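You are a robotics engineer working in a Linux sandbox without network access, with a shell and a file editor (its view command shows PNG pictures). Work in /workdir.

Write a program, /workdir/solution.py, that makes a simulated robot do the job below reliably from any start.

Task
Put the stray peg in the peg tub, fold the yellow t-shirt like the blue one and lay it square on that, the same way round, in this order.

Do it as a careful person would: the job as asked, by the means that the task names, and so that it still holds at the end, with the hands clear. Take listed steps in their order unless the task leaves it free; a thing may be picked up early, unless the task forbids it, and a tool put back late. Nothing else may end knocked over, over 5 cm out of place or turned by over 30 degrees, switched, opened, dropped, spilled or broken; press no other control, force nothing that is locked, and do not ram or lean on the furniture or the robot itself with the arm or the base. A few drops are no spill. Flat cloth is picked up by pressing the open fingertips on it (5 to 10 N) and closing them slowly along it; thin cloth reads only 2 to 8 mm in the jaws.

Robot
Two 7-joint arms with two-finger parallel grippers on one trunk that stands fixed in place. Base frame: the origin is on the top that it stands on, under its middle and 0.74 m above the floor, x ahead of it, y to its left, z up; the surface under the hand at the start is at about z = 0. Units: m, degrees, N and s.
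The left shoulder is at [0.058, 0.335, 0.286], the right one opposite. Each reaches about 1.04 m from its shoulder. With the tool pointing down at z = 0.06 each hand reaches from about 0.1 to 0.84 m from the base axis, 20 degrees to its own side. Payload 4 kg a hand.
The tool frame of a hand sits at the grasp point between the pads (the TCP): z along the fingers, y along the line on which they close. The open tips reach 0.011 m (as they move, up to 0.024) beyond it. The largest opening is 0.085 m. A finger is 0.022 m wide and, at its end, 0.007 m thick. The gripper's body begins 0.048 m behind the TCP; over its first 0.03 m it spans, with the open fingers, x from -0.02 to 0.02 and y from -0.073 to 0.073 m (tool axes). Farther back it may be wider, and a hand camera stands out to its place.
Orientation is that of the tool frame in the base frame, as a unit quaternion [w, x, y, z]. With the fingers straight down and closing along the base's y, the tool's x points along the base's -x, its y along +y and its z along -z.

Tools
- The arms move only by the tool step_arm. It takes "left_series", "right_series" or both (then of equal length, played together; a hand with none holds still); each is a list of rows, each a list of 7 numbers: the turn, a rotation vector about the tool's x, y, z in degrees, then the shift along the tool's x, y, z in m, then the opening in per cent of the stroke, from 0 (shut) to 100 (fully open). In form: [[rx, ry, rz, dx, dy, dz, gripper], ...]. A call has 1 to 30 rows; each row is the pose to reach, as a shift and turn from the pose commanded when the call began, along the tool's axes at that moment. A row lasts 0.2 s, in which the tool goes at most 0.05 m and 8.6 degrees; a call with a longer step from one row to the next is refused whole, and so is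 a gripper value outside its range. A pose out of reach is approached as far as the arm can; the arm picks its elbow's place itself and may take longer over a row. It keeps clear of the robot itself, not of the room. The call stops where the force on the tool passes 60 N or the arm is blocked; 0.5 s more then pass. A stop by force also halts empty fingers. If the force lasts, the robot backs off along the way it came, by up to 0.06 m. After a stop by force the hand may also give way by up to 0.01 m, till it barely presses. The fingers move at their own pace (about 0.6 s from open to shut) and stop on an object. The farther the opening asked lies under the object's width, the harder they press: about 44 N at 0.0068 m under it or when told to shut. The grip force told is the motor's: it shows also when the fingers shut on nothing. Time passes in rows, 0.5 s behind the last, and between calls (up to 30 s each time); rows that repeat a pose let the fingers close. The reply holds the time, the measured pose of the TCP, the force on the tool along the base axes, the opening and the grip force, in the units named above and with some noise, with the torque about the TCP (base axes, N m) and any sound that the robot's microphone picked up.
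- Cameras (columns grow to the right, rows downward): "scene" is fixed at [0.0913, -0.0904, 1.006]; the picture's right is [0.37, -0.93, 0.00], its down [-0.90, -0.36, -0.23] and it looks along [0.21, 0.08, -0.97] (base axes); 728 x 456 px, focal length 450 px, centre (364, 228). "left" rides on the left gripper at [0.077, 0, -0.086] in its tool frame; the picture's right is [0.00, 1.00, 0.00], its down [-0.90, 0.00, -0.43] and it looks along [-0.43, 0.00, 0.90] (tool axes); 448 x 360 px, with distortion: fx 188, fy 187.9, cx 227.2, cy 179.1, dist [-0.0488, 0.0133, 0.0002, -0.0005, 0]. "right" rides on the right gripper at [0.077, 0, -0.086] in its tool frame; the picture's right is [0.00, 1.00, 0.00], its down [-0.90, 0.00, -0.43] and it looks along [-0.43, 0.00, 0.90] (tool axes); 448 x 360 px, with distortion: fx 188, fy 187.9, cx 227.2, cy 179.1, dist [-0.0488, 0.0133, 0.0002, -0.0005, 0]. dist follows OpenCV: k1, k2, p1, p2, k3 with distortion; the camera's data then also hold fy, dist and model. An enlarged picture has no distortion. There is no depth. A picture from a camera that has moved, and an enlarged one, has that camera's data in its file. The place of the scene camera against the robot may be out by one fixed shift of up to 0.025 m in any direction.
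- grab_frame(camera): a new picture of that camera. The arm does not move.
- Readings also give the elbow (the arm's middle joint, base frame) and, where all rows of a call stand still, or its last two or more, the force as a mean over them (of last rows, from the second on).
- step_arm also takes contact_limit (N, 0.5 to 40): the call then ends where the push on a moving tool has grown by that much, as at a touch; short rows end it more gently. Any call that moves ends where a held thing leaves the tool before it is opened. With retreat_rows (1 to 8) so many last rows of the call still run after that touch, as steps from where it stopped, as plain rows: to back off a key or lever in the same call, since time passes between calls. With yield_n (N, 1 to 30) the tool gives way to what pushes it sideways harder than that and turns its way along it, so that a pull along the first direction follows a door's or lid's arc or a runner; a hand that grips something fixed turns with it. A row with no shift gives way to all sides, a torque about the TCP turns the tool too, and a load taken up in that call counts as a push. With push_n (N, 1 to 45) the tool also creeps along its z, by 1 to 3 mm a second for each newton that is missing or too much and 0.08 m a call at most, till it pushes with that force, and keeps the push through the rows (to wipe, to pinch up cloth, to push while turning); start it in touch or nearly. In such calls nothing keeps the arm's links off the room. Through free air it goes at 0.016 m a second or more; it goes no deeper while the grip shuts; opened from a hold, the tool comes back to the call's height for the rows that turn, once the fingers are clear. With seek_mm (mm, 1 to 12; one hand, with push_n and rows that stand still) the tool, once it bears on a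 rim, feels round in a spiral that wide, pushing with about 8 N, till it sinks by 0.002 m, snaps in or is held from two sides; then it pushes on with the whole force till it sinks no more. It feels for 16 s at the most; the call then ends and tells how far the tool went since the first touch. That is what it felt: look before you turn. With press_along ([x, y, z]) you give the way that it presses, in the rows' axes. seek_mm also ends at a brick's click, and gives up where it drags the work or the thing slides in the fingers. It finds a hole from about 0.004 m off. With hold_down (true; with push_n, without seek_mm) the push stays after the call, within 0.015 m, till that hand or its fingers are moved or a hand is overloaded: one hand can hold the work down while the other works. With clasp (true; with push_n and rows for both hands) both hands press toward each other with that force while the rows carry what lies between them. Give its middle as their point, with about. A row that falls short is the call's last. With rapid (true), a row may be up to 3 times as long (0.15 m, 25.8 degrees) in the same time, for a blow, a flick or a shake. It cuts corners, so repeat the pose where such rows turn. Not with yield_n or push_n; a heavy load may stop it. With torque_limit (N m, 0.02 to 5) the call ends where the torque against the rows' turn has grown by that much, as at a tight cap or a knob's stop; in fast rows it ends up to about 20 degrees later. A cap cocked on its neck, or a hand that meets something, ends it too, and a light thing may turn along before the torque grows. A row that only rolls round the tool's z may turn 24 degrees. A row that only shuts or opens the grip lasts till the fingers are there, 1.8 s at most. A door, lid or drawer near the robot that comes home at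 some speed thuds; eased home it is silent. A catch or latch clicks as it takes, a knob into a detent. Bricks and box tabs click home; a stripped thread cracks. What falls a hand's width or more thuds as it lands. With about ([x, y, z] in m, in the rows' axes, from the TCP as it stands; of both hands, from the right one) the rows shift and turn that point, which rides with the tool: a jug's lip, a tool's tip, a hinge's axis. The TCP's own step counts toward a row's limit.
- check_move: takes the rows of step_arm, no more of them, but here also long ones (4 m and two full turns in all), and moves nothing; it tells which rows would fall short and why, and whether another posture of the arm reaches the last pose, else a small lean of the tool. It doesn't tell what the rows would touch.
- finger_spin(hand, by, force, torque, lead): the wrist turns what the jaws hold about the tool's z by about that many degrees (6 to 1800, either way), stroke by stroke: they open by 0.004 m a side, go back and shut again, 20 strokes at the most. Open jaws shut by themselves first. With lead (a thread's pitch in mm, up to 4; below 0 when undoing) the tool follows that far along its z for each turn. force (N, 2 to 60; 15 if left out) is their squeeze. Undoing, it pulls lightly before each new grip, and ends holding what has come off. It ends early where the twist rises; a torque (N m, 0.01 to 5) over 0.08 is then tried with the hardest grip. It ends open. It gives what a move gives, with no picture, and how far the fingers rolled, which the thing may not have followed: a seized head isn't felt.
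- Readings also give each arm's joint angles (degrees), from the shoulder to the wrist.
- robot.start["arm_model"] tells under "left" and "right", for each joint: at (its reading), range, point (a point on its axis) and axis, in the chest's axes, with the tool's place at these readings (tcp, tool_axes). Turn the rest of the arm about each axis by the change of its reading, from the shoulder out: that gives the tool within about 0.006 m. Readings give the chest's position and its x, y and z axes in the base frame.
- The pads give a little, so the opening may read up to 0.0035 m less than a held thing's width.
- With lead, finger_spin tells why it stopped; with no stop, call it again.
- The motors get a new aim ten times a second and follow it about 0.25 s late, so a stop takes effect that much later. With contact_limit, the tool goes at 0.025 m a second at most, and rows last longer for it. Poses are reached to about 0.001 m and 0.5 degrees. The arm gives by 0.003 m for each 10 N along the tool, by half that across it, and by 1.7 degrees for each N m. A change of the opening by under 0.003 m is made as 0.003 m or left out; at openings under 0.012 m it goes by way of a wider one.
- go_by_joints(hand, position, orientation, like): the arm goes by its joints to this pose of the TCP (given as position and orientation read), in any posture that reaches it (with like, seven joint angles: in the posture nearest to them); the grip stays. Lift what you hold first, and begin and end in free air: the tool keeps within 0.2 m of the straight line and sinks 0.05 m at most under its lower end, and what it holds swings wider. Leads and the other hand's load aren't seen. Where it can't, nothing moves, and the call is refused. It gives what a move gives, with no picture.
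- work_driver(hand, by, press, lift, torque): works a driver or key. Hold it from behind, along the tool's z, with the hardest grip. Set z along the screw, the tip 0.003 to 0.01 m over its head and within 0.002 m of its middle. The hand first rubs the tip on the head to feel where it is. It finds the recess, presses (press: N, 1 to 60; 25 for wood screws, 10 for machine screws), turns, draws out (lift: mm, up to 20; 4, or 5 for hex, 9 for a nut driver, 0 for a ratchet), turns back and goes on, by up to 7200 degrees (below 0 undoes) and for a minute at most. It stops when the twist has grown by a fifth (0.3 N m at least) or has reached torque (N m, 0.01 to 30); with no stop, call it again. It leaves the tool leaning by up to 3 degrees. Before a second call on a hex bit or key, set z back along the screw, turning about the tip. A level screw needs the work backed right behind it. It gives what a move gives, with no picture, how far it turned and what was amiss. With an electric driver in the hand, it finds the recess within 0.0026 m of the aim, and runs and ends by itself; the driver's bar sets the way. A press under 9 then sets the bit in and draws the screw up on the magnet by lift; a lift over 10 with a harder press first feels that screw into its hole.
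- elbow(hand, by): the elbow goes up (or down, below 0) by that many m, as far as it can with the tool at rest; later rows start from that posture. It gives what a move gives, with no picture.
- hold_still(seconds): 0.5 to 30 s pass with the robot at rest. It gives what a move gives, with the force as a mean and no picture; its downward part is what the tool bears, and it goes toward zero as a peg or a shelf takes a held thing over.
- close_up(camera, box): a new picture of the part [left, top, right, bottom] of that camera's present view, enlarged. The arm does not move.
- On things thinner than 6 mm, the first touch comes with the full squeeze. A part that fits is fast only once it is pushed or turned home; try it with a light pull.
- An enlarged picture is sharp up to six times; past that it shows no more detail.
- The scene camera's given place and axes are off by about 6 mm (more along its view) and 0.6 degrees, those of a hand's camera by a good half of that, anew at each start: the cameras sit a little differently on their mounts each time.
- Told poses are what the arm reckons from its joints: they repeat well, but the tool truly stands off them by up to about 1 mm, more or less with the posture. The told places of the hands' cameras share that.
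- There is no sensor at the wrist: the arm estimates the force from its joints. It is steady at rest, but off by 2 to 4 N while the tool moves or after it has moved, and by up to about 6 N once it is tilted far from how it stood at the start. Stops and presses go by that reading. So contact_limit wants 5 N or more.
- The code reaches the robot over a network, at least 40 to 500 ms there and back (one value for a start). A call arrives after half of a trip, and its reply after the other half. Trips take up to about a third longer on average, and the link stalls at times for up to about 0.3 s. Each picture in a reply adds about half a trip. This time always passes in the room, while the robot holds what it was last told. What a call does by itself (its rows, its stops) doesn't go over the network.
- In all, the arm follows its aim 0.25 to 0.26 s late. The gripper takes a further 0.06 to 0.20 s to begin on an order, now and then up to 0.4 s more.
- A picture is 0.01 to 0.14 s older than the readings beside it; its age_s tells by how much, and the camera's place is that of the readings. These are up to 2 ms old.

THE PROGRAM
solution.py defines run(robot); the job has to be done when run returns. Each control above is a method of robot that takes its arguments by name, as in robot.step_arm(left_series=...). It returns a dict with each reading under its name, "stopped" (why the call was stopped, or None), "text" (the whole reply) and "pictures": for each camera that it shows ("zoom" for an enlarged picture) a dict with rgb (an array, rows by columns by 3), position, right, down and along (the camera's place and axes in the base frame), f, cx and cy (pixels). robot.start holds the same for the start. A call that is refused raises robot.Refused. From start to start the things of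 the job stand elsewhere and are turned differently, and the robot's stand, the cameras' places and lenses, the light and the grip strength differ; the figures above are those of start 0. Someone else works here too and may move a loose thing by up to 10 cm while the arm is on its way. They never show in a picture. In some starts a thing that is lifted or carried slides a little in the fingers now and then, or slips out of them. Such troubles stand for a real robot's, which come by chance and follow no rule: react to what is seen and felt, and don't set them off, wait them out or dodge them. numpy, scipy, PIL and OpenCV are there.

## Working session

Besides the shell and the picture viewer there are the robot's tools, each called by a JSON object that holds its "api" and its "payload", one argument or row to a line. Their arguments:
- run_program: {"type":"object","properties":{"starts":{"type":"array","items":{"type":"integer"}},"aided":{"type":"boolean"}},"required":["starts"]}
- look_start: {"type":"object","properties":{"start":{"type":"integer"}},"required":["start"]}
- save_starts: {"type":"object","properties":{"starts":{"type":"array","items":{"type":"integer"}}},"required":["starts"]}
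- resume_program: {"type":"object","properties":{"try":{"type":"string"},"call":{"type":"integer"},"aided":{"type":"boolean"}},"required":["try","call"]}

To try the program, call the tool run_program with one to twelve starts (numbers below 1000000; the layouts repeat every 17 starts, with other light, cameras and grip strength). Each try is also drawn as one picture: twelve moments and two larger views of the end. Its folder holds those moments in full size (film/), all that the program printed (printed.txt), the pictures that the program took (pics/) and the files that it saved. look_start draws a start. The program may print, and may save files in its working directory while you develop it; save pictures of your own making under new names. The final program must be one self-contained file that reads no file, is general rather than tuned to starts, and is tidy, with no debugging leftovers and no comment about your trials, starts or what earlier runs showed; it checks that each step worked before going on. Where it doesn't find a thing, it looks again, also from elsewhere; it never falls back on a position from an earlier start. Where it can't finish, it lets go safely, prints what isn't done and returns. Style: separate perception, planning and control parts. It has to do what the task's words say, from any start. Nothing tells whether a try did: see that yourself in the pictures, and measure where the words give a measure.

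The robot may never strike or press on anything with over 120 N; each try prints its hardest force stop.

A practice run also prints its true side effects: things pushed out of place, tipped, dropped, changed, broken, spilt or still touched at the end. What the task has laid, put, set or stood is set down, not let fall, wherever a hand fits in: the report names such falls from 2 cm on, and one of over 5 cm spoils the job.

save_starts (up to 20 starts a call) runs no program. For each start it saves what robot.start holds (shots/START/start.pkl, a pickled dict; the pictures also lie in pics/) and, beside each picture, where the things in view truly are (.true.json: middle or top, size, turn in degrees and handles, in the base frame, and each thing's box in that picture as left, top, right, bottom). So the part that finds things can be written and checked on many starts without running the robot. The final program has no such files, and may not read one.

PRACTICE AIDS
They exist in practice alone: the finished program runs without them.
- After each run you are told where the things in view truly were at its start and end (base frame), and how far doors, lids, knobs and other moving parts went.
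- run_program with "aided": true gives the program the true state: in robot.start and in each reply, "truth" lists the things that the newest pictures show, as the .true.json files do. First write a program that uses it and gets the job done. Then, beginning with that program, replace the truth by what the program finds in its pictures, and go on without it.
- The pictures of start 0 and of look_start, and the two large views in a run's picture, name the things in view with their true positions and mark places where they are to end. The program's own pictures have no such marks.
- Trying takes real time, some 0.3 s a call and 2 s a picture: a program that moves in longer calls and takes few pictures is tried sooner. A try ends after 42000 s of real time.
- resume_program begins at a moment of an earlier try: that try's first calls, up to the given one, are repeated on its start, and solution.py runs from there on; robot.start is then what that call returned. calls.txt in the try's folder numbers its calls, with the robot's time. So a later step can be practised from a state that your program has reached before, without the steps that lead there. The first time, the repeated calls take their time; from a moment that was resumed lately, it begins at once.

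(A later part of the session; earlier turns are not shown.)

```bash
cd /workdir && cat src/22_fold.py src/41_cloth.py
```

```text
# ======================================================================================
# Planning: folding and stacking
# ======================================================================================

ASIDE = {"left": Pose(vec(0.42, 0.5, 0.42), 0.0, vec(0, 0), STROKE),
         "right": Pose(vec(0.5, -0.22, 0.38), 0.0, vec(0, 0), STROKE)}


@dataclass
class Move:
    """Pinches, the poses through which each hand then goes, and the way it strokes on letting go."""
    pinches: dict
    path: list
    sweep: np.ndarray
    cost: float


def arch(start, end, rise, last):
    """Points of a low arch from a pinch on the table to the height last."""
    t = np.linspace(0.2, 1, 5)[:, None]
    ahead = (t + (1 - np.cos(np.pi * t)) / 2) / 2
    return np.c_[start + (end - start) * ahead, TIP_ON_TABLE + (last - TIP_ON_TABLE) * t + rise * np.sin(np.pi * t)]


def two_handed(layout, spots, turns, route, sweep):
    """Moves in which both hands pinch their spots, closing along lines turned by one of the turns, and
    then follow a route. That gives for each waypoint their places, their turn, and the lean they prefer."""
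    ways = {h: sorted(((cost + abs(angle) / 100, q) for angle in turns if can_pinch(layout, turned(spot, angle))
                       for cost, q in pinch_poses(h, turned(spot, angle))), key=lambda way: way[0])[:4]
            for h, spot in spots.items()}
    moves = []
    for pair in itertools.product(*(ways[h] for h in HANDS)):
        pinches = {h: q for h, (_, q) in zip(HANDS, pair)}
        planned = [paired({h: Pose(places[h], q.side + turn, lean, 0) for h, q in pinches.items()})
                   for places, turn, lean in route]
        for hand, q in pinches.items():
            needed = np.mean([poses[hand].lean @ heading(poses[hand].side) for poses, _ in planned[len(route) // 2:]])
            pinches[hand] = replace(q, lean=np.clip(0.7 * needed, -28, 28) * heading(q.side))
        pinches, cost = paired(pinches, pinching=True)
        cost += max(c for _, c in planned) + np.mean([c for _, c in planned]) + sum(way[0] for way in pair) / 2
        moves.append(Move(pinches, [poses for poses, _ in planned], sweep, cost))
    return moves


def easiest(moves):
    return sorted((move for move in moves if move.cost < 9), key=lambda move: move.cost)


def side_folds(layout, seen, frame, sign, half):
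    """Moves that take one side (sign 1 for the left) by its sleeve and its hem and lay it on the back.
    The fold is to lie half from the middle at the chest, and a little nearer at the hem; the hands
    stop short by what the pinches gather."""
    inward = -sign * frame.axes[1]
    sleeve = max((s for s in seen.spots if s.xy[0] < layout.edge - 0.02),
                 key=lambda s: sign * frame.local(s.xy)[1] - 0.5 * abs(frame.local(s.xy)[0] + 0.09))
    hem = seen.farthest(heading(frame.angle + 130 * sign))
    spots = pinchable(layout, seen, [turned(s, 0, 0.004) for s in (sleeve, hem)], 0.07)
    if spots is None:
        return []
    outs = [sign * frame.local(s.xy)[1] - half - more for s, more in zip(spots, (0.022, 0.012))]
    arches = [arch(s.xy, s.xy + 2 * out * inward, 0.6 * out, 0.033 + 0.1 * out) for s, out in zip(spots, outs)]
    moves = []
    for hands in itertools.permutations(HANDS):
        route = [(dict(zip(hands, places)), 0, vec(0, 0)) for places in zip(*arches)]
        moves += two_handed(layout, dict(zip(hands, spots)), (0, -40, 40, -75, 75), route, 0.012 * inward)
    return easiest(moves)


def cross_folds(layout, strip, long):
    """Moves that bring the strip's hem up its back, so that it ends as long as asked."""
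    hem = np.median([strip.ends(across)[0] for across in (-0.05, 0, 0.05)])
    collar = strip.extent[1]
    if strip.world(strip.points)[:, 0].max() > layout.edge - 0.01:
        collar = max(collar, hem + SHIRT_LENGTH + 0.005)
    fold = collar - long - 0.026
    edges, middle = strip.edges(hem + 0.01, hem + 0.05), strip.edges(-0.2, -0.04).mean()
    spots, arches = {}, {}
    for hand, edge in zip(HANDS, edges):
        across = edge - 0.018 * OUTWARD[hand]
        along = strip.ends(across)[0] + 0.011
        spots[hand] = Spot(strip.world((along, across)), heading(strip.angle - 15 * OUTWARD[hand]))
        arches[hand] = arch(spots[hand].xy, strip.world((2 * fold - along, across + middle - edges.mean())), 0.135, 0.055)
    route = [({h: arches[h][k] for h in HANDS}, 0, vec(0, 0)) for k in range(5)]
    return easiest(two_handed(layout, spots, (0, -35, 35, -70, 70), route, 0.01 * strip.axes[0]))


def carries(layout, packet, pile):
    """Moves that lift the folded shirt by its fold and lay it, turned face up, on the pile."""
    fold, collar = packet.extent
    long = collar - fold
    across = dict(zip(HANDS, packet.edges(fold, fold + 0.04) + (-0.015, 0.015)))
    pinched = max(packet.ends(v)[0] for v in across.values()) + 0.012
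    spots = {h: Spot(packet.world((pinched, v)), packet.axes[0]) for h, v in across.items()}
    hanging = pile.top + long + 0.04
    end = long / 2 - (pinched - fold)

    def waypoint(frame, along, z, lean):
        places = {h: at(frame.world((along, v)), z) for h, v in across.items()}
        return places, wrap(frame.angle - packet.angle), -lean * frame.axes[0]

    best = []
    for start in -long / 2 + vec(-0.008, 0.004, 0.016):
        between = Frame((packet.world((pinched + 0.1, 0)) + pile.world((start + 0.08, 0))) / 2,
                        packet.angle + wrap(pile.angle - packet.angle) / 2)
        route = [waypoint(packet, pinched + 0.03, 0.12, 0), waypoint(packet, pinched + 0.12, long + 0.03, 0),
                 waypoint(packet, pinched + 0.11, hanging, 5), waypoint(between, 0, hanging, 15)]
        route += [waypoint(pile, along, z, 22) for along, z in (
            (start, hanging), (start, hanging - 0.025), (start + 0.4 * long, hanging - 0.025 - 0.4 * long),
            (end - 0.03, pile.top + 0.055), (end, pile.top + 0.033))]
        best = easiest(two_handed(layout, spots, (0,), route, 0.012 * pile.axes[0]))
        if best and best[0].cost < 5:
            break
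    return best

    # ---- handling cloth --------------------------------------------------------------

    def look_at_shirt(self, lowest=-0.015):
        """See how the shirt lies, from a place where both cameras see all of it; its edge lies no lower than given."""
        eyes = self.eyes
        for turn, spot in enumerate((None, None, None, (0.36, 0.3), (0.48, 0.0), None)):
            views = self.watch(self.shirt_zone if spot is None else around(spot, 0.22))
            wide = [eyes.plate([v], WHOLE_TABLE) for v in views]
            self.note_things(wide)
            masks = [shirt_mask(p) for p in wide]
            if (masks[0] & masks[1]).sum() * WHOLE_TABLE.cell ** 2 < 0.008:
                continue
            places = WHOLE_TABLE.cells[masks[0] | masks[1]]
            cut = WHOLE_TABLE.cells[np.logical_or(*(m & ~morph(p.seen, cv2.MORPH_ERODE, 2) for p, m in zip(wide, masks)))]
            reaches = np.vstack([places, cut + 0.03 * unit(cut - places.mean(0))])
            self.shirt_zone = np.array([reaches.min(0), reaches.max(0)])
            if len(cut): log('  cut', self.shirt_zone.round(2).tolist())  # DBG
            if len(cut) and turn < 2:
                continue
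            grid = Grid.over(places.min(0) - 0.03, places.max(0) + 0.03, 0.00125)
            plates = [eyes.plate([v] + eyes.close_ups(v, WHOLE_TABLE.points()[m]), grid) for v, m in zip(views, masks)]
            relief = relief_of(plates, [shirt_mask(p) for p in plates], lowest, max(0.105, lowest + 0.07))
            if relief.area > 0.085:
                self.floor = lowest_plane(relief)
            relief = levelled(relief, self.floor, (plates[0].eye + plates[1].eye) / 2)
            snapshot(self, plates, relief)  # DBG
            return Sighting(relief, self.layout.edge)
        raise Failure("the yellow shirt was not found")

    def holding(self):
        return [h for h in HANDS if self.arms.aim[h].gap == 0 and self.arms.gap(h) > 0.0007]

    def approach(self, pinches):
        """Waypoints to just over the pinches; a hand without one stands aside."""
        return {h: [To(p=pinches[h].p - 0.06 * finger_axis(pinches[h].lean), side=pinches[h].side,
                       lean=pinches[h].lean, gap=pinches[h].gap)] if h in pinches else [to(ASIDE[h])]
                for h in HANDS}

    def descent(self, pinches):
        """Waypoints that set the open fingertips on the cloth and close them along the table."""
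        ways = {}
        for hand, q in pinches.items():
            slant = abs(finger_axis(q.lean)[:2] @ heading(q.side + 90))
            p = q.p + vec(0, 0, slant * q.gap / 4)
            ways[hand] = [To(p=p - depth * finger_axis(q.lean), lean=q.lean, rows=2) for depth in (0.012, 0)]
            ways[hand] += [To(p=p + (q.end - p) * t, lean=q.lean, gap=q.gap * (1 - t)) for t in (0.25, 0.5, 0.75, 1, 1)]
        return ways

    def can_reach(self, pinches):
        ways = self.approach(pinches)
        for hand, q in pinches.items():
            ways[hand].append(to(q))
        return self.arms.reaches(ways)

    def pinch(self, pinches):
        """Pinch the cloth, farther in with a hand that misses it; tell whether every hand has it."""
        if not (self.arms.travel(self.approach(pinches)) and self.arms.move(self.descent(pinches))):
            return False
        again = {h: replace(q, p=q.p + at(0.013 * q.inward, 0)) for h, q in pinches.items() if h not in self.holding()}
        if again:
            log('MISSED', list(again))  # DBG
            lift = {h: [To(p=pinches[h].p - 0.03 * finger_axis(q.lean), lean=q.lean, rows=2),
                        To(p=q.p - 0.04 * finger_axis(q.lean), lean=q.lean, gap=q.gap, rows=4)] for h, q in again.items()}
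            self.arms.move(joined([lift, self.descent(again)]))
        return set(self.holding()) == set(pinches)

    def release(self, sweep=(0, 0)):
        """Open the closed hands, stroke the cloth that stands up in them down by sweep, and rise."""
        ways = {}
        for hand, aim in self.arms.aim.items():
            if aim.gap == 0:
                swept = aim.p + at(sweep, 0.002)
                ways[hand] = [To(p=aim.p + vec(0, 0, 0.002), lean=aim.lean, gap=0.022, rows=3),
                              To(p=swept, lean=aim.lean, step=0.015), To(p=swept + vec(0, 0, 0.06), lean=aim.lean)]
        if ways:
            self.arms.move(ways, fast=True)

    def abreast(self, middle, angle, span, z, sides, **how):
        """One waypoint for each hand of sides: span apart, across the direction angle."""
        ways = {}
        for hand, side in sides.items():
            p = at(middle + heading(angle + 90) * OUTWARD[hand] * span / 2, z)
            neutral = neutral_side(hand, p, vec(0, 0))
            ways[hand] = [To(p=p, side=np.clip(side + angle, neutral - 140, neutral + 140), **how)]
        return ways

    def hang_up(self, hold):
        """Lift the pinched shirt and turn it to hang across the table."""
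        ends = np.array([hold.pinches[h].end[:2] for h in HANDS])
        span, goal = length(ends[0] - ends[1]), self.hanging_place()
        stages = [self.abreast(ends.mean(0) + (goal - ends.mean(0)) * t ** 1.3, -hold.turn * (1 - t), span * 0.97,
                               TIP_ON_TABLE + (HANG_HEIGHT - TIP_ON_TABLE) * t ** 0.8,
                               {h: t * hold.sides[h] + (1 - t) * (q.side + hold.turn) for h, q in hold.pinches.items()},
                               step=0.05) for t in (0.1, 0.3, 0.55, 0.8, 1)]
        self.arms.move(joined(stages))

    def hanging_place(self):
        between = (self.layout.tub.origin[1] + self.layout.pile.origin[1]) / 2
        return vec(min(0.42, self.layout.edge - 0.1), np.clip(between, 0.03, 0.14))

    def span(self):
        return float(length(self.arms.position("left") - self.arms.position("right")))

    def stretch(self, sides):
        """Draw the hands apart till the cloth between them is taut."""
        self.arms.move(self.abreast(self.hanging_place(), 0, 0.52, HANG_HEIGHT, sides, step=0.015), contact_limit=6)

    def lay(self, place, span, apart, sides, sideways):
        """Lay the hanging shirt, which is span wide, with the hands so far apart that its lower end trails."""
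        path = laying_path(self.layout, place, span, sideways)
        start, now = place.world((path[0][0], 0)), np.mean([self.arms.aim[h].p[:2] for h in sides], 0)
        stages = [self.abreast(now + (start - now) * t, place.angle * t, apart, path[0][1], sides)
                  for t in (np.linspace(0, 1, 4)[1:] if sideways else [1])]
        stages += [self.abreast(place.world((ahead, 0)), place.angle, apart, z, sides, rows=3 if k == 0 else 2)
                   for k, (ahead, z) in enumerate(path[1:])]
        cloth = place.world(np.vstack([footprint(span, sideways), (hanging_length(span) - 0.03, 0)]))
        self.shirt_zone = np.array([cloth.min(0) - 0.02, cloth.max(0)])
        return self.arms.move(joined(stages))

    def put_down(self, sides, hold=None):
        """Lay the shirt down from whichever hands hold it, and let go."""
        kind, face_up = (hold.kind, hold.face_up) if hold else ("corners", None)
        taut = self.span()
        for _ in range(3):
            hands = self.holding()
            if not hands:
                break
            span = apart = taut - 0.012 if len(hands) == 2 else 0.0
            spans = (0.4, 0.6) if kind == "sleeves" else (HEM_WIDTH - 0.08, HEM_WIDTH + 0.04)
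            if not spans[0] < span < spans[1]:
                kind, face_up = "corners", None
            if kind in ("hem", "turn"):
                span, apart = HEM_WIDTH, taut - SLACK
            if len(hands) == 1:
                self.arms.move({OTHER[hands[0]]: [To(gap=0.03, rows=2), to(ASIDE[OTHER[hands[0]]])]}, fast=True)
            place = laying_place(self.layout, span, hands, kind == "turn")
            log('lay', kind, hands, round(span, 3), place.origin.round(3), round(place.angle))  # DBG
            if self.lay(place, span, apart, {h: sides[h] for h in hands}, kind == "turn") or self.arms.aim[hands[0]].p[2] < 0.07:
                self.laid = Laid(place, kind, 1 + self.laid.times * (kind == self.laid.kind), span,
                                 {h: hold.sleeves[h] if hold else 0.0 for h in hands}, face_up)
                return self.release(-0.025 * heading(place.angle))
        self.laid = Laid()
        self.let_go_of_all()

    def let_go_of_all(self):
        for hand in HANDS:
            self.let_go(hand)

    def shake_out(self, hold):
        """Pinch, lift, stretch and lay the shirt."""
        if not self.pinch(hold.pinches):
            self.missed += [q.p[:2] for h, q in hold.pinches.items() if h not in self.holding()]
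            return self.release()
        self.missed = []
        self.hang_up(hold)
        if len(self.holding()) == 2:
            self.stretch(hold.sides)
        held_snapshot(self)  # DBG
        self.put_down(hold.sides, hold)

    def first_in_reach(self, options):
        """The first hold or move that is in reach and keeps off places where a pinch has just failed."""
        for option in itertools.islice(options, 10):
            if all(length(q.p[:2] - xy) > 0.015 for q in option.pinches.values() for xy in self.missed):
                if self.can_reach(option.pinches):
                    log('PLAN', getattr(option, 'kind', 'move'), {h: (q.p[:2].round(3).tolist(), round(q.side), q.lean.round().tolist()) for h, q in option.pinches.items()}, np.round(list(getattr(option, 'sleeves', {}).values()), 1), round(getattr(option, 'turn', 0)), round(option.cost, 2)); dump('hold%02d' % _N[0], option)  # DBG
                    return option
        return None

    # ---- the shirt -------------------------------------------------------------------

    def spread(self):
        """Work the shirt till it lies flat, face down, its collar away from the robot."""
        for _ in range(MOST_HOLDS):
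            seen = self.look_at_shirt()
            if seen.lies_flat() and not seen.face_up and abs(seen.fit.angle) < 42 and self.laid.kind != "fold":
                return seen
            hold = self.first_in_reach(spreading_holds(self.layout, seen, self.laid))
            if hold is None:
                raise Failure("no corners of the shirt are in reach")
            self.shake_out(hold)
        raise Failure("the shirt could not be spread flat")

    def make(self, moves):
        """Make the first of the moves that is in reach; tell whether the cloth was held throughout."""
        move = self.first_in_reach(moves)
        self.laid = Laid(kind="fold")
        if move is None:
            return False
        if not self.pinch(move.pinches):
            self.release()
            return False
        done = self.arms.move({h: [to(poses[h], step=0.03) for poses in move.path] for h in move.pinches})
        done = done and set(self.holding()) == set(move.pinches)
        if done or all(self.arms.aim[h].p[2] < 0.16 for h in self.holding()):
            self.release(move.sweep if done else (0, 0))
        else:
            self.bring_back()
        return done

    def bring_back(self):
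        """Take a shirt that is left hanging from the hands back to the free part of the table."""
        sides = {h: self.arms.aim[h].side for h in self.holding()}
        self.arms.travel({h: [To(p=aim.p + vec(0.06, 0, 0.1), wish=aim.lean)] for h, aim in self.arms.aim.items()})
        self.put_down(sides)

    def turn_in_sides(self, seen, half):
        """Fold in the sleeves and the sides, the second so as to make up for the first; returns the strip or None."""
        if not self.make(side_folds(self.layout, seen, seen.fit, 1, half)):
            return None
        frame, seen = seen.fit, self.look_at_shirt()
        strip = Strip.of(seen.relief, frame).by_open_side(1)
        wider = np.median(strip.sides(-0.22, -0.06)[:, 0]) - half
        log('HALF wider %.0f' % (wider * 1000), 'shift', (frame.local(strip.world((-0.2, 0)))[1] * 1000).round(), round(strip.angle - frame.angle, 1), strip.sides(-0.38, -0.3).mean(0).round(3))  # DBG
        if abs(wider) > 0.035 or not self.make(side_folds(self.layout, seen, strip, -1, half - 0.6 * wider)):
            return None
        return Strip.of(self.look_at_shirt(0.0).relief, strip).squared(-0.3, -0.05)

    def look_at_pile(self):
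        """Measure the pile's top shirt closely."""
        for shift in ((0, 0), (-0.06, 0), (0.06, 0)):
            views = self.watch(around(self.layout.pile.origin + shift, 0.15))
            self.note_things([self.eyes.plate([v], WHOLE_TABLE) for v in views])
            middle = self.layout.pile.origin
            grid = Grid.over(middle - 0.22, middle + 0.22, 0.00125)
            rim = np.array([at(middle + 0.14 * heading(a), 0.04) for a in range(0, 360, 30)])
            pile = measure_pile([self.eyes.plate([v] + self.eyes.close_ups(v, rim, 1), grid) for v in views], self.floor)
            log('PILE', pile)  # DBG
            if pile is not None:
                self.layout.pile = pile
                return pile
        raise Failure("the blue shirt was not found")

    def fold_and_stack(self, allowed):
        """One go at the shirt; tell whether it ends on the pile. It is given up where a step goes wrong
        or leaves a fault that is larger than allowed."""
        seen = self.spread()
        pile = self.look_at_pile()
        strip = self.turn_in_sides(seen, pile.size[1] / 2)
        if strip: log('STRIP', strip.extent.round(3), *['%d/%d' % tuple(strip.edges(x - 0.04, x) * 1000) for x in np.arange(0, -0.4, -0.05)], show(strip_faults(strip, pile)))  # DBG
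        if strip is None or max(strip_faults(strip, pile).values()) > allowed:
            return False
        if not self.make(cross_folds(self.layout, strip, pile.size[0] + 0.006)):
            return False
        self.shirt_zone = around(strip.world((-0.11, 0)), 0.15)
        packet = Strip.of(self.look_at_shirt(0.004).relief, strip).squared(-0.21, -0.05)
        log('PACKET', round(packet.angle - strip.angle, 1), packet.extent.round(3), *['%d/%d' % tuple(packet.edges(x - 0.04, x) * 1000) for x in np.arange(0, -0.25, -0.05)], show(packet_faults(packet, pile)))  # DBG
        if max(packet_faults(packet, pile).values()) > allowed:
            return False
        return self.make(carries(self.layout, packet, self.look_at_pile()))

    def faults_on_pile(self):
        pile = self.layout.pile
        self.shirt_zone = around(pile.origin, 0.15)
        relief = self.look_at_shirt(pile.top + 0.002).relief
        final = Strip.of(relief, pile); log('FINAL', final.extent.round(3), *['%d/%d' % tuple(final.edges(x - 0.04, x) * 1000) for x in np.arange(0.12, -0.12, -0.05)], show(stack_faults(relief, pile))); dump('pile', pile)  # DBG
        return stack_faults(relief, pile)

    def stack_shirt(self):
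        """Fold and stack the shirt till it is seen to lie neatly; the first goes are judged most strictly."""
        for allowed in STRICTNESS:
            if self.fold_and_stack(allowed + 0.15) and max(self.faults_on_pile().values()) < allowed:
                return
        raise Failure("the yellow shirt does not lie neatly on the pile")
```

```bash
cd /workdir && cat src/11_relief.py src/13_shirt.py
```

```text
# ======================================================================================
# Perception: the table from above
# ======================================================================================

TABLE_GREY = vec(130, 124, 104)
STEP = 0.003  # between the points of an outline


class Colours:
    """Sorts the pixels of a balanced picture by what they may show."""

    def __init__(self, rgb):
        self.rgb = blur(rgb, 0.7) + 4
        r, g, b = np.moveaxis(self.rgb, -1, 0)
        self.warm, self.deep = np.log(r / g), np.log(g / b)
        self.vivid = self.deep + (g - b) / 100
        self.yellow = (self.vivid > 1.5) & (self.warm > 0.08 * self.deep) & (self.warm < 0.28 + 0.11 * self.deep)
        self.red = self.warm > 0.42 + 0.3 * self.deep
        self.blue = (self.warm < -0.15) & (self.deep < 0.15)
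        self.grey = (np.abs(self.warm - 0.22 * self.deep) < 0.14) & (self.deep < 0.9) & (g > 45) & ~self.yellow


def disc(radius):
    size = 2 * int(round(radius)) + 1
    return cv2.getStructuringElement(cv2.MORPH_ELLIPSE, (size, size))


def morph(mask, operation, radius):
    return cv2.morphologyEx(mask.astype("u1"), operation, disc(radius)) > 0


def blobs(mask, least=1):
    """The connected parts of a mask with at least so many cells, largest first."""
    _, labels, stats, _ = cv2.connectedComponentsWithStats(mask.astype("u1"))
    sizes = stats[:, cv2.CC_STAT_AREA]
    return [labels == k for k in np.argsort(-sizes) if k and sizes[k] >= least]


def largest(mask):
    parts = blobs(mask)
    return parts[0] if parts else np.zeros_like(mask)


def enclosing_box(grid, mask, top=0.0):
    """The smallest box round a mask, directed along its longer side."""
    middle, size, angle = cv2.minAreaRect(np.argwhere(mask).astype("f4"))
    size = (np.array(size) + 1) * grid.cell
    return Box(grid.place(middle), angle + 90 * (size[1] > size[0]), np.sort(size)[::-1], top)


@dataclass
class Plate:
    """What a camera sees from one place (eye), drawn as if all of it lay on the table."""
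    grid: Grid
    rgb: np.ndarray
    seen: np.ndarray
    eye: np.ndarray

    @classmethod
    def of(cls, views, grid):
        """Join views from one place; close-ups count for more than the whole picture."""
        points = grid.points()
        total, weights = np.zeros(points.shape, "f4"), np.zeros(grid.shape, "f4")
        for view in views:
            pixel = length(view.position - points.mean((0, 1))) / view.focal[0]
            sharp = blur(view.rgb, max(0.3, 0.45 * grid.cell / pixel))
            inside = cv2.distanceTransform(view.shows(points).astype("u1"), cv2.DIST_L2, 3)
            weight = np.minimum(inside, 5) * (view.focal[0] / 200) ** 6
            total += weight[..., None] * view.sample(sharp, points)
            weights += weight
        return cls(grid, np.clip(total / np.maximum(weights, 1e-6)[..., None], 0, 255), weights > 0, views[0].position)

    def lifted(self, image, grid, z):
        """An image of this plate drawn on another grid, as if all of it lay at the height z."""
        stretch = np.asarray(self.eye[2] / (self.eye[2] - z))[..., None]
        index = self.grid.index(self.eye[:2] + (grid.cells - self.eye[:2]) * stretch)
        return cv2.remap(np.asarray(image, "f4"), index[..., ::-1].astype("f4"), None, cv2.INTER_LINEAR)


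@dataclass
class Relief:
    """Where a cloth lies, how high it is there, and how it looks from straight above."""
    grid: Grid
    mask: np.ndarray
    height: np.ndarray
    rgb: np.ndarray

    @property
    def area(self):
        return self.mask.sum() * self.grid.cell ** 2

    @property
    def points(self):
        return self.grid.cells[self.mask]

    @cached_property
    def outline(self):
        """Evenly spaced points along the edge, counter-clockwise."""
        contours, _ = cv2.findContours(self.mask.astype("u1"), cv2.RETR_EXTERNAL, cv2.CHAIN_APPROX_NONE)
        edge = self.grid.place(max(contours, key=len)[:, 0, ::-1])
        edge = ndimage.gaussian_filter1d(edge, 1.5, axis=0, mode="wrap")
        edge = np.vstack([edge, edge[:1]])
        run = np.r_[0, np.cumsum(length(np.diff(edge, axis=0)))]
        return np.stack([np.interp(np.arange(0, run[-1], STEP), run, e) for e in edge.T], -1)


def smoothed_costs(costs, step, jump):
    """Sum the costs of the levels along rows and columns, with penalties for changing level."""
    total = np.zeros_like(costs)
    for axis, way in itertools.product((1, 2), (1, -1)):
        run = np.zeros_like(np.moveaxis(costs, axis, 0)[0])
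        for cost, out in zip(np.moveaxis(costs, axis, 0)[::way], np.moveaxis(total, axis, 0)[::way]):
            run -= run.min(0)
            best = np.minimum(run, jump)
            best[1:] = np.minimum(best[1:], run[:-1] + step)
            best[:-1] = np.minimum(best[:-1], run[1:] + step)
            run = cost + best
            out += run
    return total


def weave(plate, mask):
    """The fine pattern of the cloth in the mask, as far as it changes from left to right."""
    inner = morph(mask, cv2.MORPH_ERODE, 1).astype("f4")

    def mean(image, across, along):
        total, weight = (cv2.GaussianBlur(i, (0, 0), across, sigmaY=along) for i in (image * inner, inner))
        return total / (weight + 1e-4)

    grey = log_grey(plate.rgb)
    detail = (mean(grey, 0.7, 0.7) - mean(grey, 2.5, 0.7)) * inner
    return detail / np.sqrt(mean(detail ** 2, 2, 2) + 1e-6)


def relief_of(plates, masks, lowest, highest):
    """Measure a cloth that shows in the masks of two plates, by matching its weave level by level."""
    base = plates[0].grid
    places = base.cells[masks[0] & masks[1]]
    grid = Grid.over(places.min(0) - 0.03, places.max(0) + 0.03, base.cell)
    layers = [np.dstack([weave(p, m), m]) for p, m in zip(plates, masks)]
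    levels = np.arange(lowest, highest, 0.002)
    costs = np.empty((len(levels), *grid.shape), "f4")
    for k, z in enumerate(levels):
        a, b = (p.lifted(layer, grid, z) for p, layer in zip(plates, layers))
        costs[k] = 0.15 * np.maximum(a[..., 1], b[..., 1]) - blur(a[..., 0] * b[..., 0], 1.8)
    costs = smoothed_costs(costs, 0.3, 3.5)
    best = costs.argmin(0).clip(1, len(levels) - 2)
    below, here, above = (np.take_along_axis(costs, best[None] + k, 0)[0] for k in (-1, 0, 1))
    height = levels[best] + 0.002 * np.clip(0.5 * (below - above) / (below - 2 * here + above + 1e-6), -1, 1)
    height = cv2.medianBlur(height.astype("f4"), 5)
    mask = np.logical_and(*(p.lifted(m, grid, height) > 0.5 for p, m in zip(plates, masks)))
    mask = ndimage.binary_fill_holes(largest(morph(mask, cv2.MORPH_OPEN, 2)))
    return Relief(grid, mask, height, sum(p.lifted(p.rgb, grid, height) for p in plates) / 2)


def lowest_plane(relief):
    """The plane (slopes in x and y, and height at the origin) on which a spread cloth seems to lie."""
    inner = morph(relief.mask, cv2.MORPH_ERODE, 4)
    places, heights = relief.grid.cells[inner][::20], relief.height[inner][::20] - 0.004
    middle = places.mean(0)

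    def misfit(plane):
        above = heights - (places - middle) @ plane[:2] - plane[2]
        return np.where(above > 0, 0.12 * above, -0.88 * above).mean() + 0.2 * plane[:2] @ plane[:2] + 4 * plane[2] ** 2

    plane = minimize(misfit, np.zeros(3), method="Powell").x
    return np.r_[plane[:2], plane[2] - middle @ plane[:2]]


def rescaled(grid, error, eye):
    """The grid that is right for things whose heights, seen from eye, were measured too high by error."""
    scale = eye[2] / (eye[2] - error)
    return Grid(eye[:2] + (grid.corner - eye[:2]) * scale, grid.shape, grid.cell * scale)


def levelled(relief, floor, eye):
    """The relief with what is left of the cameras' errors taken out, so that the floor lies at z = 0."""
    error = relief.grid.cells @ floor[:2] + floor[2]
    return replace(relief, grid=rescaled(relief.grid, error[relief.mask].mean(), eye), height=relief.height - error)


def shirt_mask(plate):
    """Where the yellow shirt shows, its print included."""
    colours, cell = Colours(plate.rgb), plate.grid.cell
    shirt = largest(morph(colours.yellow & plate.seen, cv2.MORPH_OPEN, 0.003 / cell))
    for patch in blobs(colours.red & morph(shirt, cv2.MORPH_CLOSE, 0.03 / cell), 10):
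        blurred, rim = (morph(patch, cv2.MORPH_DILATE, reach / cell) for reach in (0.005, 0.01))
        if shirt[rim & ~blurred].mean() > 0.45 and patch.sum() * cell ** 2 < 0.0035:
            shirt |= blurred
    shirt |= (colours.rgb[..., 0] > 160) & morph(shirt, cv2.MORPH_CLOSE, 0.016 / cell)
    return ndimage.binary_fill_holes(morph(shirt, cv2.MORPH_CLOSE, 0.003 / cell))


# ======================================================================================
# Perception: how the shirt lies
# ======================================================================================

SHIRT_LENGTH, HEM_WIDTH = 0.41, 0.305
# The left half of the flat shirt's outline: the origin is between the collar's tips, x points from the hem to there.
PATTERN = {"hem": [(-SHIRT_LENGTH, 0), (-SHIRT_LENGTH, HEM_WIDTH / 2)],
           "side": [(-SHIRT_LENGTH, HEM_WIDTH / 2), (-0.185, 0.156)],
           "sleeve": [(-0.172, 0.19), (-0.1, 0.228), (-0.04, 0.135)],
           "shoulder": [(-0.04, 0.135), (0, 0.052), (-0.008, 0)]}
LANDMARKS = {"hem": vec(-SHIRT_LENGTH, HEM_WIDTH / 2), "sleeve": vec(-0.1, 0.228)}


@dataclass
class Spot:
    """A place on the shirt's edge to pinch, with the direction from there into the cloth."""
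    xy: np.ndarray
    inward: np.ndarray
    merit: float = 0.0
    index: int = 0
    sleeve: float = 0.0  # the chance that it is a sleeve's end
    base: float = 0.0  # the height of what it lies on


def edge_spots(relief):
    """Every point of the outline, with a merit that is high at thin, sharp corners."""
    grid, outline = relief.grid, relief.outline
    mask = relief.mask.astype("f4")
    reach = 0.016 / grid.cell
    cover = blur(mask, reach)
    thickness = grid.read(blur(np.clip(relief.height, 0, 0.05) * mask, reach), outline) / grid.read(cover, outline)
    inward = unit(np.stack([-grid.read(g, outline) for g in np.gradient(cover)], -1))
    sharp = 0.5 - grid.read(cover, outline)
    exposed = 0.5 - grid.read(blur(mask, 2.5 * reach), outline)
    merit = 2 * sharp + 2 * exposed - excess(thickness - 0.006) / 0.03
    inset = np.clip(0.03 * sharp, 0.003, 0.01)[:, None]
    return [Spot(*values) for values in zip(outline + inset * inward, inward, merit, itertools.count())]


def surroundings(relief, places, reach):
    """For each place, the share of the table round it that the cloth covers, and its mean height there."""
    weights = np.exp(-cdist(places, relief.points[::7], "sqeuclidean") / (2 * reach ** 2))
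    heights = np.clip(relief.height[relief.mask][::7], 0, 0.05)
    return weights.sum(1) * 7 * relief.grid.cell ** 2 / (2 * np.pi * reach ** 2), weights @ heights / weights.sum(1)


def corner_shapes(relief, corners):
    """What tells a sleeve's end from other corners: it is blunt but stands out far, has a notch and
    no long straight edge beside it, and is thicker than what lies round it."""
    outline, index = relief.outline, np.array([spot.index for spot in corners])
    close, near, wide = (surroundings(relief, outline[index], reach) for reach in (0.01, 0.03, 0.064))
    notch = ndimage.maximum_filter1d(surroundings(relief, outline, 0.014)[0], 101, mode="wrap")[index]
    sides = outline[(index[:, None, None] + np.outer((1, -1), np.arange(3, 65))) % len(outline)]
    sides = sides - sides[:, :, :1]
    chords = unit(sides[:, :, -1:])
    bows = np.abs(sides[..., 0] * chords[..., 1] - sides[..., 1] * chords[..., 0]).max(-1)
    return np.c_[close[0], wide[0], notch, 30 * np.minimum(bows, 0.04).sum(1), 30 * (close[1] - near[1])]


def along_polyline(points, step):
    points = np.asarray(points, float)
    run = np.r_[0, np.cumsum(length(np.diff(points, axis=0)))]
    return np.stack([np.interp(np.arange(step / 2, run[-1], step), run, e) for e in points.T], -1)


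def edge_distance(relief):
    """The distance from the outline for each cell, below zero on the cloth."""
    inside, outside = (ndimage.distance_transform_edt(m) for m in (relief.mask, ~relief.mask))
    return blur(outside - inside, 1) * relief.grid.cell


@dataclass
class Fit(Frame):
    """The pattern laid over the shirt; matches tells what share of each of its parts lies on the outline."""
    matches: dict
    misfit: float


def fit_pattern(relief, edge):
    """Lay the pattern over the shirt, which may hang over the table's edge and may be drawn out at its hem."""
    parts = [(name, point * (1, side)) for name, line in PATTERN.items()
             for point in along_polyline(line, 0.012) for side in (1, -1)]
    names, points = (np.array(column) for column in zip(*parts))
    weights, slack = np.where(names == "sleeve", 0.5, 1.0), np.where(names == "hem", 0.022, 0.0)
    farthest = np.where(points[:, 0] > -0.08, max(edge, relief.points[:, 0].max() - 0.006), np.inf)
    distance = edge_distance(relief)

    def gaps(x):
        places = Frame(x[:2], 200 * x[2]).world(points + (0.19, 0))
        gap = relief.grid.read(distance, np.c_[np.minimum(places[:, 0], farthest), places[:, 1]])
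        return gap - 0.8 * np.clip(gap, -slack, 0)

    def refined(x, scale):
        return least_squares(lambda y: weights * gaps(y), x, loss="cauchy", f_scale=scale, max_nfev=12)

    middle = relief.points.mean(0)
    rough = sorted((refined(np.r_[middle, angle / 200], 0.02) for angle in range(0, 360, 20)), key=lambda r: r.cost)
    x = min((refined(r.x, 0.005) for r in rough[:4]), key=lambda r: r.cost).x
    matches = {name: float((np.abs(gaps(x)[names == name]) < 0.014).mean()) for name in PATTERN}
    misfit = float(np.average(np.minimum(np.abs(gaps(x)), 0.03), weights=weights))
    return Fit(Frame(x[:2], 200 * x[2]).world((0.19, 0)), float(wrap(200 * x[2])), matches, misfit)


def print_place(relief):
    """Where the print on the shirt's front shows, or None."""
    red = morph(Colours(relief.rgb).red & relief.mask, cv2.MORPH_OPEN, 2)
    return relief.grid.cells[red].mean(0) if red.sum() * relief.grid.cell ** 2 > 0.0002 else None


def spot_near(spots, place, reach):
    """The best spot within reach of a place, or None."""
    return max((s for s in spots if length(s.xy - place) < reach), key=lambda s: s.merit, default=None)


def hem_likeness(relief, a, b):
    """Above zero if the outline from corner a to corner b is straight, thin, as long as the hem
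    and square at both ends."""
    outline = np.roll(relief.outline, -a.index, 0)
    last = (b.index - a.index) % len(outline)
    chord = outline[last] - outline[0]
    if not (0.235 < length(chord) < 0.33 and last * STEP < 1.25 * length(chord)):
        return -1.0
    inward = left_of(unit(chord))
    bow = (outline[:last] - outline[0]) @ inward
    sides = outline[-36] - outline[0], outline[(last + 36) % len(outline)] - outline[last]
    skew = max(abs(wrap(bearing(side) - bearing(inward))) for side in sides)
    thickness = np.median(relief.grid.read(relief.height, outline[:last] + 0.015 * inward))
    return min(1 + bow.min() / 0.03, 1 - bow.max() / 0.017, 1 - skew / 26, 1 - thickness / 0.014,
               3 * (min(a.merit, b.merit) - 0.3))


@dataclass
class Sighting:
    """What is made out of the shirt at one look; edge is how far ahead the table ends."""
    relief: Relief
    edge: float

    @cached_property
    def spots(self):
        return edge_spots(self.relief)

    @cached_property
    def corners(self):
        """The best corners of the outline, best first."""
        found = []
        for spot in sorted(self.spots, key=lambda s: -s.merit):
            if len(found) < 9 and all(length(spot.xy - other.xy) > 0.055 for other in found):
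                found.append(spot)
        return found

    @cached_property
    def fit(self):
        return fit_pattern(self.relief, self.edge)

    @cached_property
    def face_up(self):
        return print_place(self.relief) is not None

    def landmarks(self, name, reach):
        """The hem's corners or the sleeves' ends by the pattern, left one first; None unless both show."""
        pair = [spot_near(self.spots, self.fit.world(LANDMARKS[name] * (1, OUTWARD[h])), reach) for h in HANDS]
        return pair if all(pair) else None

    def farthest(self, direction):
        return max(self.spots, key=lambda spot: spot.xy @ direction)

    def far_hem(self, place):
        """The hem's corners if it lies across the far end of a shirt that was laid from a place, else None."""
        ends = [self.farthest(heading(place.angle - 35 * OUTWARD[h])) for h in HANDS]
        ahead, across = place.local([spot.xy for spot in ends]).T
        square = ahead.mean() > 0.22 and np.ptp(ahead) < 0.07 and abs(across.mean()) < 0.07
        return ends if square and abs(np.ptp(across) - HEM_WIDTH + 0.01) < 0.04 else None

    def likely_hem(self):
        """The corners between which the outline is most like the hem, or None."""
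        likeness, pair = max(((hem_likeness(self.relief, *pair), pair) for pair in itertools.permutations(self.corners, 2)),
                             key=lambda option: option[0])
        return pair if likeness > 0 else None

    def lies_flat(self):
        """Whether the body lies spread and smooth; a sleeve may be turned in."""
        relief, fit = self.relief, self.fit
        along, across = fit.local(relief.points).T
        heights = relief.height[relief.mask][(np.abs(across) < 0.085) & (along < -0.04) & (along > -0.33)]
        least = {"hem": 0.6, "side": 0.88, "shoulder": 0.45}
        log('  flat? mis %.1f ang %.0f' % (fit.misfit * 1000, fit.angle), np.round(list(fit.matches.values()), 1), 'up' if self.face_up else 'down', len(heights) and np.percentile(heights, [50, 90, 98]).round(4))  # DBG
        return (fit.misfit < 0.009 and all(fit.matches[name] >= share for name, share in least.items())
                and (np.percentile(heights, (90, 98)) < (0.0095, 0.014)).all())


@dataclass
class Strip(Frame):
    """A shirt whose sides are turned in, measured in the frame in which it lay flat."""
    points: np.ndarray

    @classmethod
    def of(cls, relief, frame):
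        return cls(frame.origin, frame.angle, frame.local(relief.points))

    def edges(self, start, end):
        """How far it reaches to the left and to the right between two places along it."""
        across = self.points[(self.points[:, 0] > start) & (self.points[:, 0] < end), 1]
        return vec(across.max(), across.min()) if len(across) else np.zeros(2)

    def sides(self, start, end):
        """Its left and its right edge at each centimetre between two places along it."""
        return np.array([self.edges(x, x + 0.01) for x in np.arange(start, end - 0.005, 0.01)]).reshape(-1, 2)

    def ends(self, across, width=0.02):
        """Where it begins and ends along a line."""
        along = self.points[np.abs(self.points[:, 1] - across) < width / 2, 0]
        return vec(along.min(), along.max()) if len(along) else np.zeros(2)

    @property
    def extent(self):
        """Where it begins and ends as a whole."""
        return vec(self.points[:, 0].min(), self.points[:, 0].max())

    def along(self, start, end, middles):
        """The same, measured in a frame that runs along a middle line given between two places."""
        slope, offset = np.polyfit(np.linspace(start - end, end - start, len(middles)) / 2, middles, 1)
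        frame = Frame(self.world(((start + end) / 2, offset)), self.angle + np.degrees(0.8 * slope))
        frame.origin = frame.world((-(start + end) / 2, 0))
        return Strip(frame.origin, frame.angle, frame.local(self.world(self.points)))

    def squared(self, start, end):
        """The same, measured along its own middle line between two places."""
        return self.along(start, end, self.sides(start, end).mean(1))

    def by_open_side(self, sign):
        """The same, measured along the shirt's middle line as the side that is not yet turned in shows it."""
        return self.along(-0.37, -0.21, self.sides(-0.37, -0.21)[:, int(sign > 0)] + sign * HEM_WIDTH / 2)


def strip_faults(strip, pile):
    """How far a strip is from making a neat packet; each measure is 1 at the limit."""
    upper, lower = strip.sides(-0.23, -0.05), strip.sides(-0.38, -0.23)
    left, right = np.median(upper, 0)
    both = np.vstack([upper, lower])
    return {"width": abs(left - right - pile.size[1]) / 0.025,
            "sides": max(both[:, 0].max() - left, right - both[:, 1].min()) / 0.015,
            "hem": (left - right - np.ptp(lower, axis=1).min()) / 0.09}


def packet_faults(packet, pile):
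    """How far a folded shirt is from being as large as the pile, with straight sides; 1 is the limit."""
    start, end = packet.extent
    sides = packet.sides(start + 0.035, end - 0.035)
    if len(sides) < 8:
        return {"length": np.inf}
    left, right = np.median(sides, 0)
    return {"length": abs(end - start - pile.size[0] - 0.004) / 0.025, "width": abs(left - right - pile.size[1]) / 0.025,
            "sides": max(packet.points[:, 1].max() - left, right - packet.points[:, 1].min()) / 0.015,
            "square": max(left - sides[:, 0].min(), sides[:, 1].max() - right) / 0.03}


def stack_faults(relief, pile):
    """How far the shirt is from lying neatly on the pile, front up and collar toward the blue one's; 1 is the limit."""
    packet, mark = Strip.of(relief, pile), print_place(relief)
    start, end = packet.extent
    if mark is None or pile.local(mark)[0] < 0 or end - start < 0.16:
        return {"way round": np.inf}
    sides, own = packet.sides(start + 0.035, end - 0.035), packet.squared(start + 0.035, end - 0.035)
    edges = np.r_[start, end, np.percentile(sides, (10, 90), axis=0).ravel()]
    wanted = np.r_[vec(-0.5, 0.5) * pile.size[0], vec(0.5, -0.5, 0.5, -0.5) * pile.size[1]]
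    return {**packet_faults(own, pile), "edges": np.abs(edges - wanted).max() / 0.025,
            "turn": abs(own.angle - pile.angle) / 8, "collar": abs(own.local(mark)[1]) / 0.025,
            "smooth": (np.percentile(relief.height[relief.mask], 98) - pile.top) / 0.065}
```

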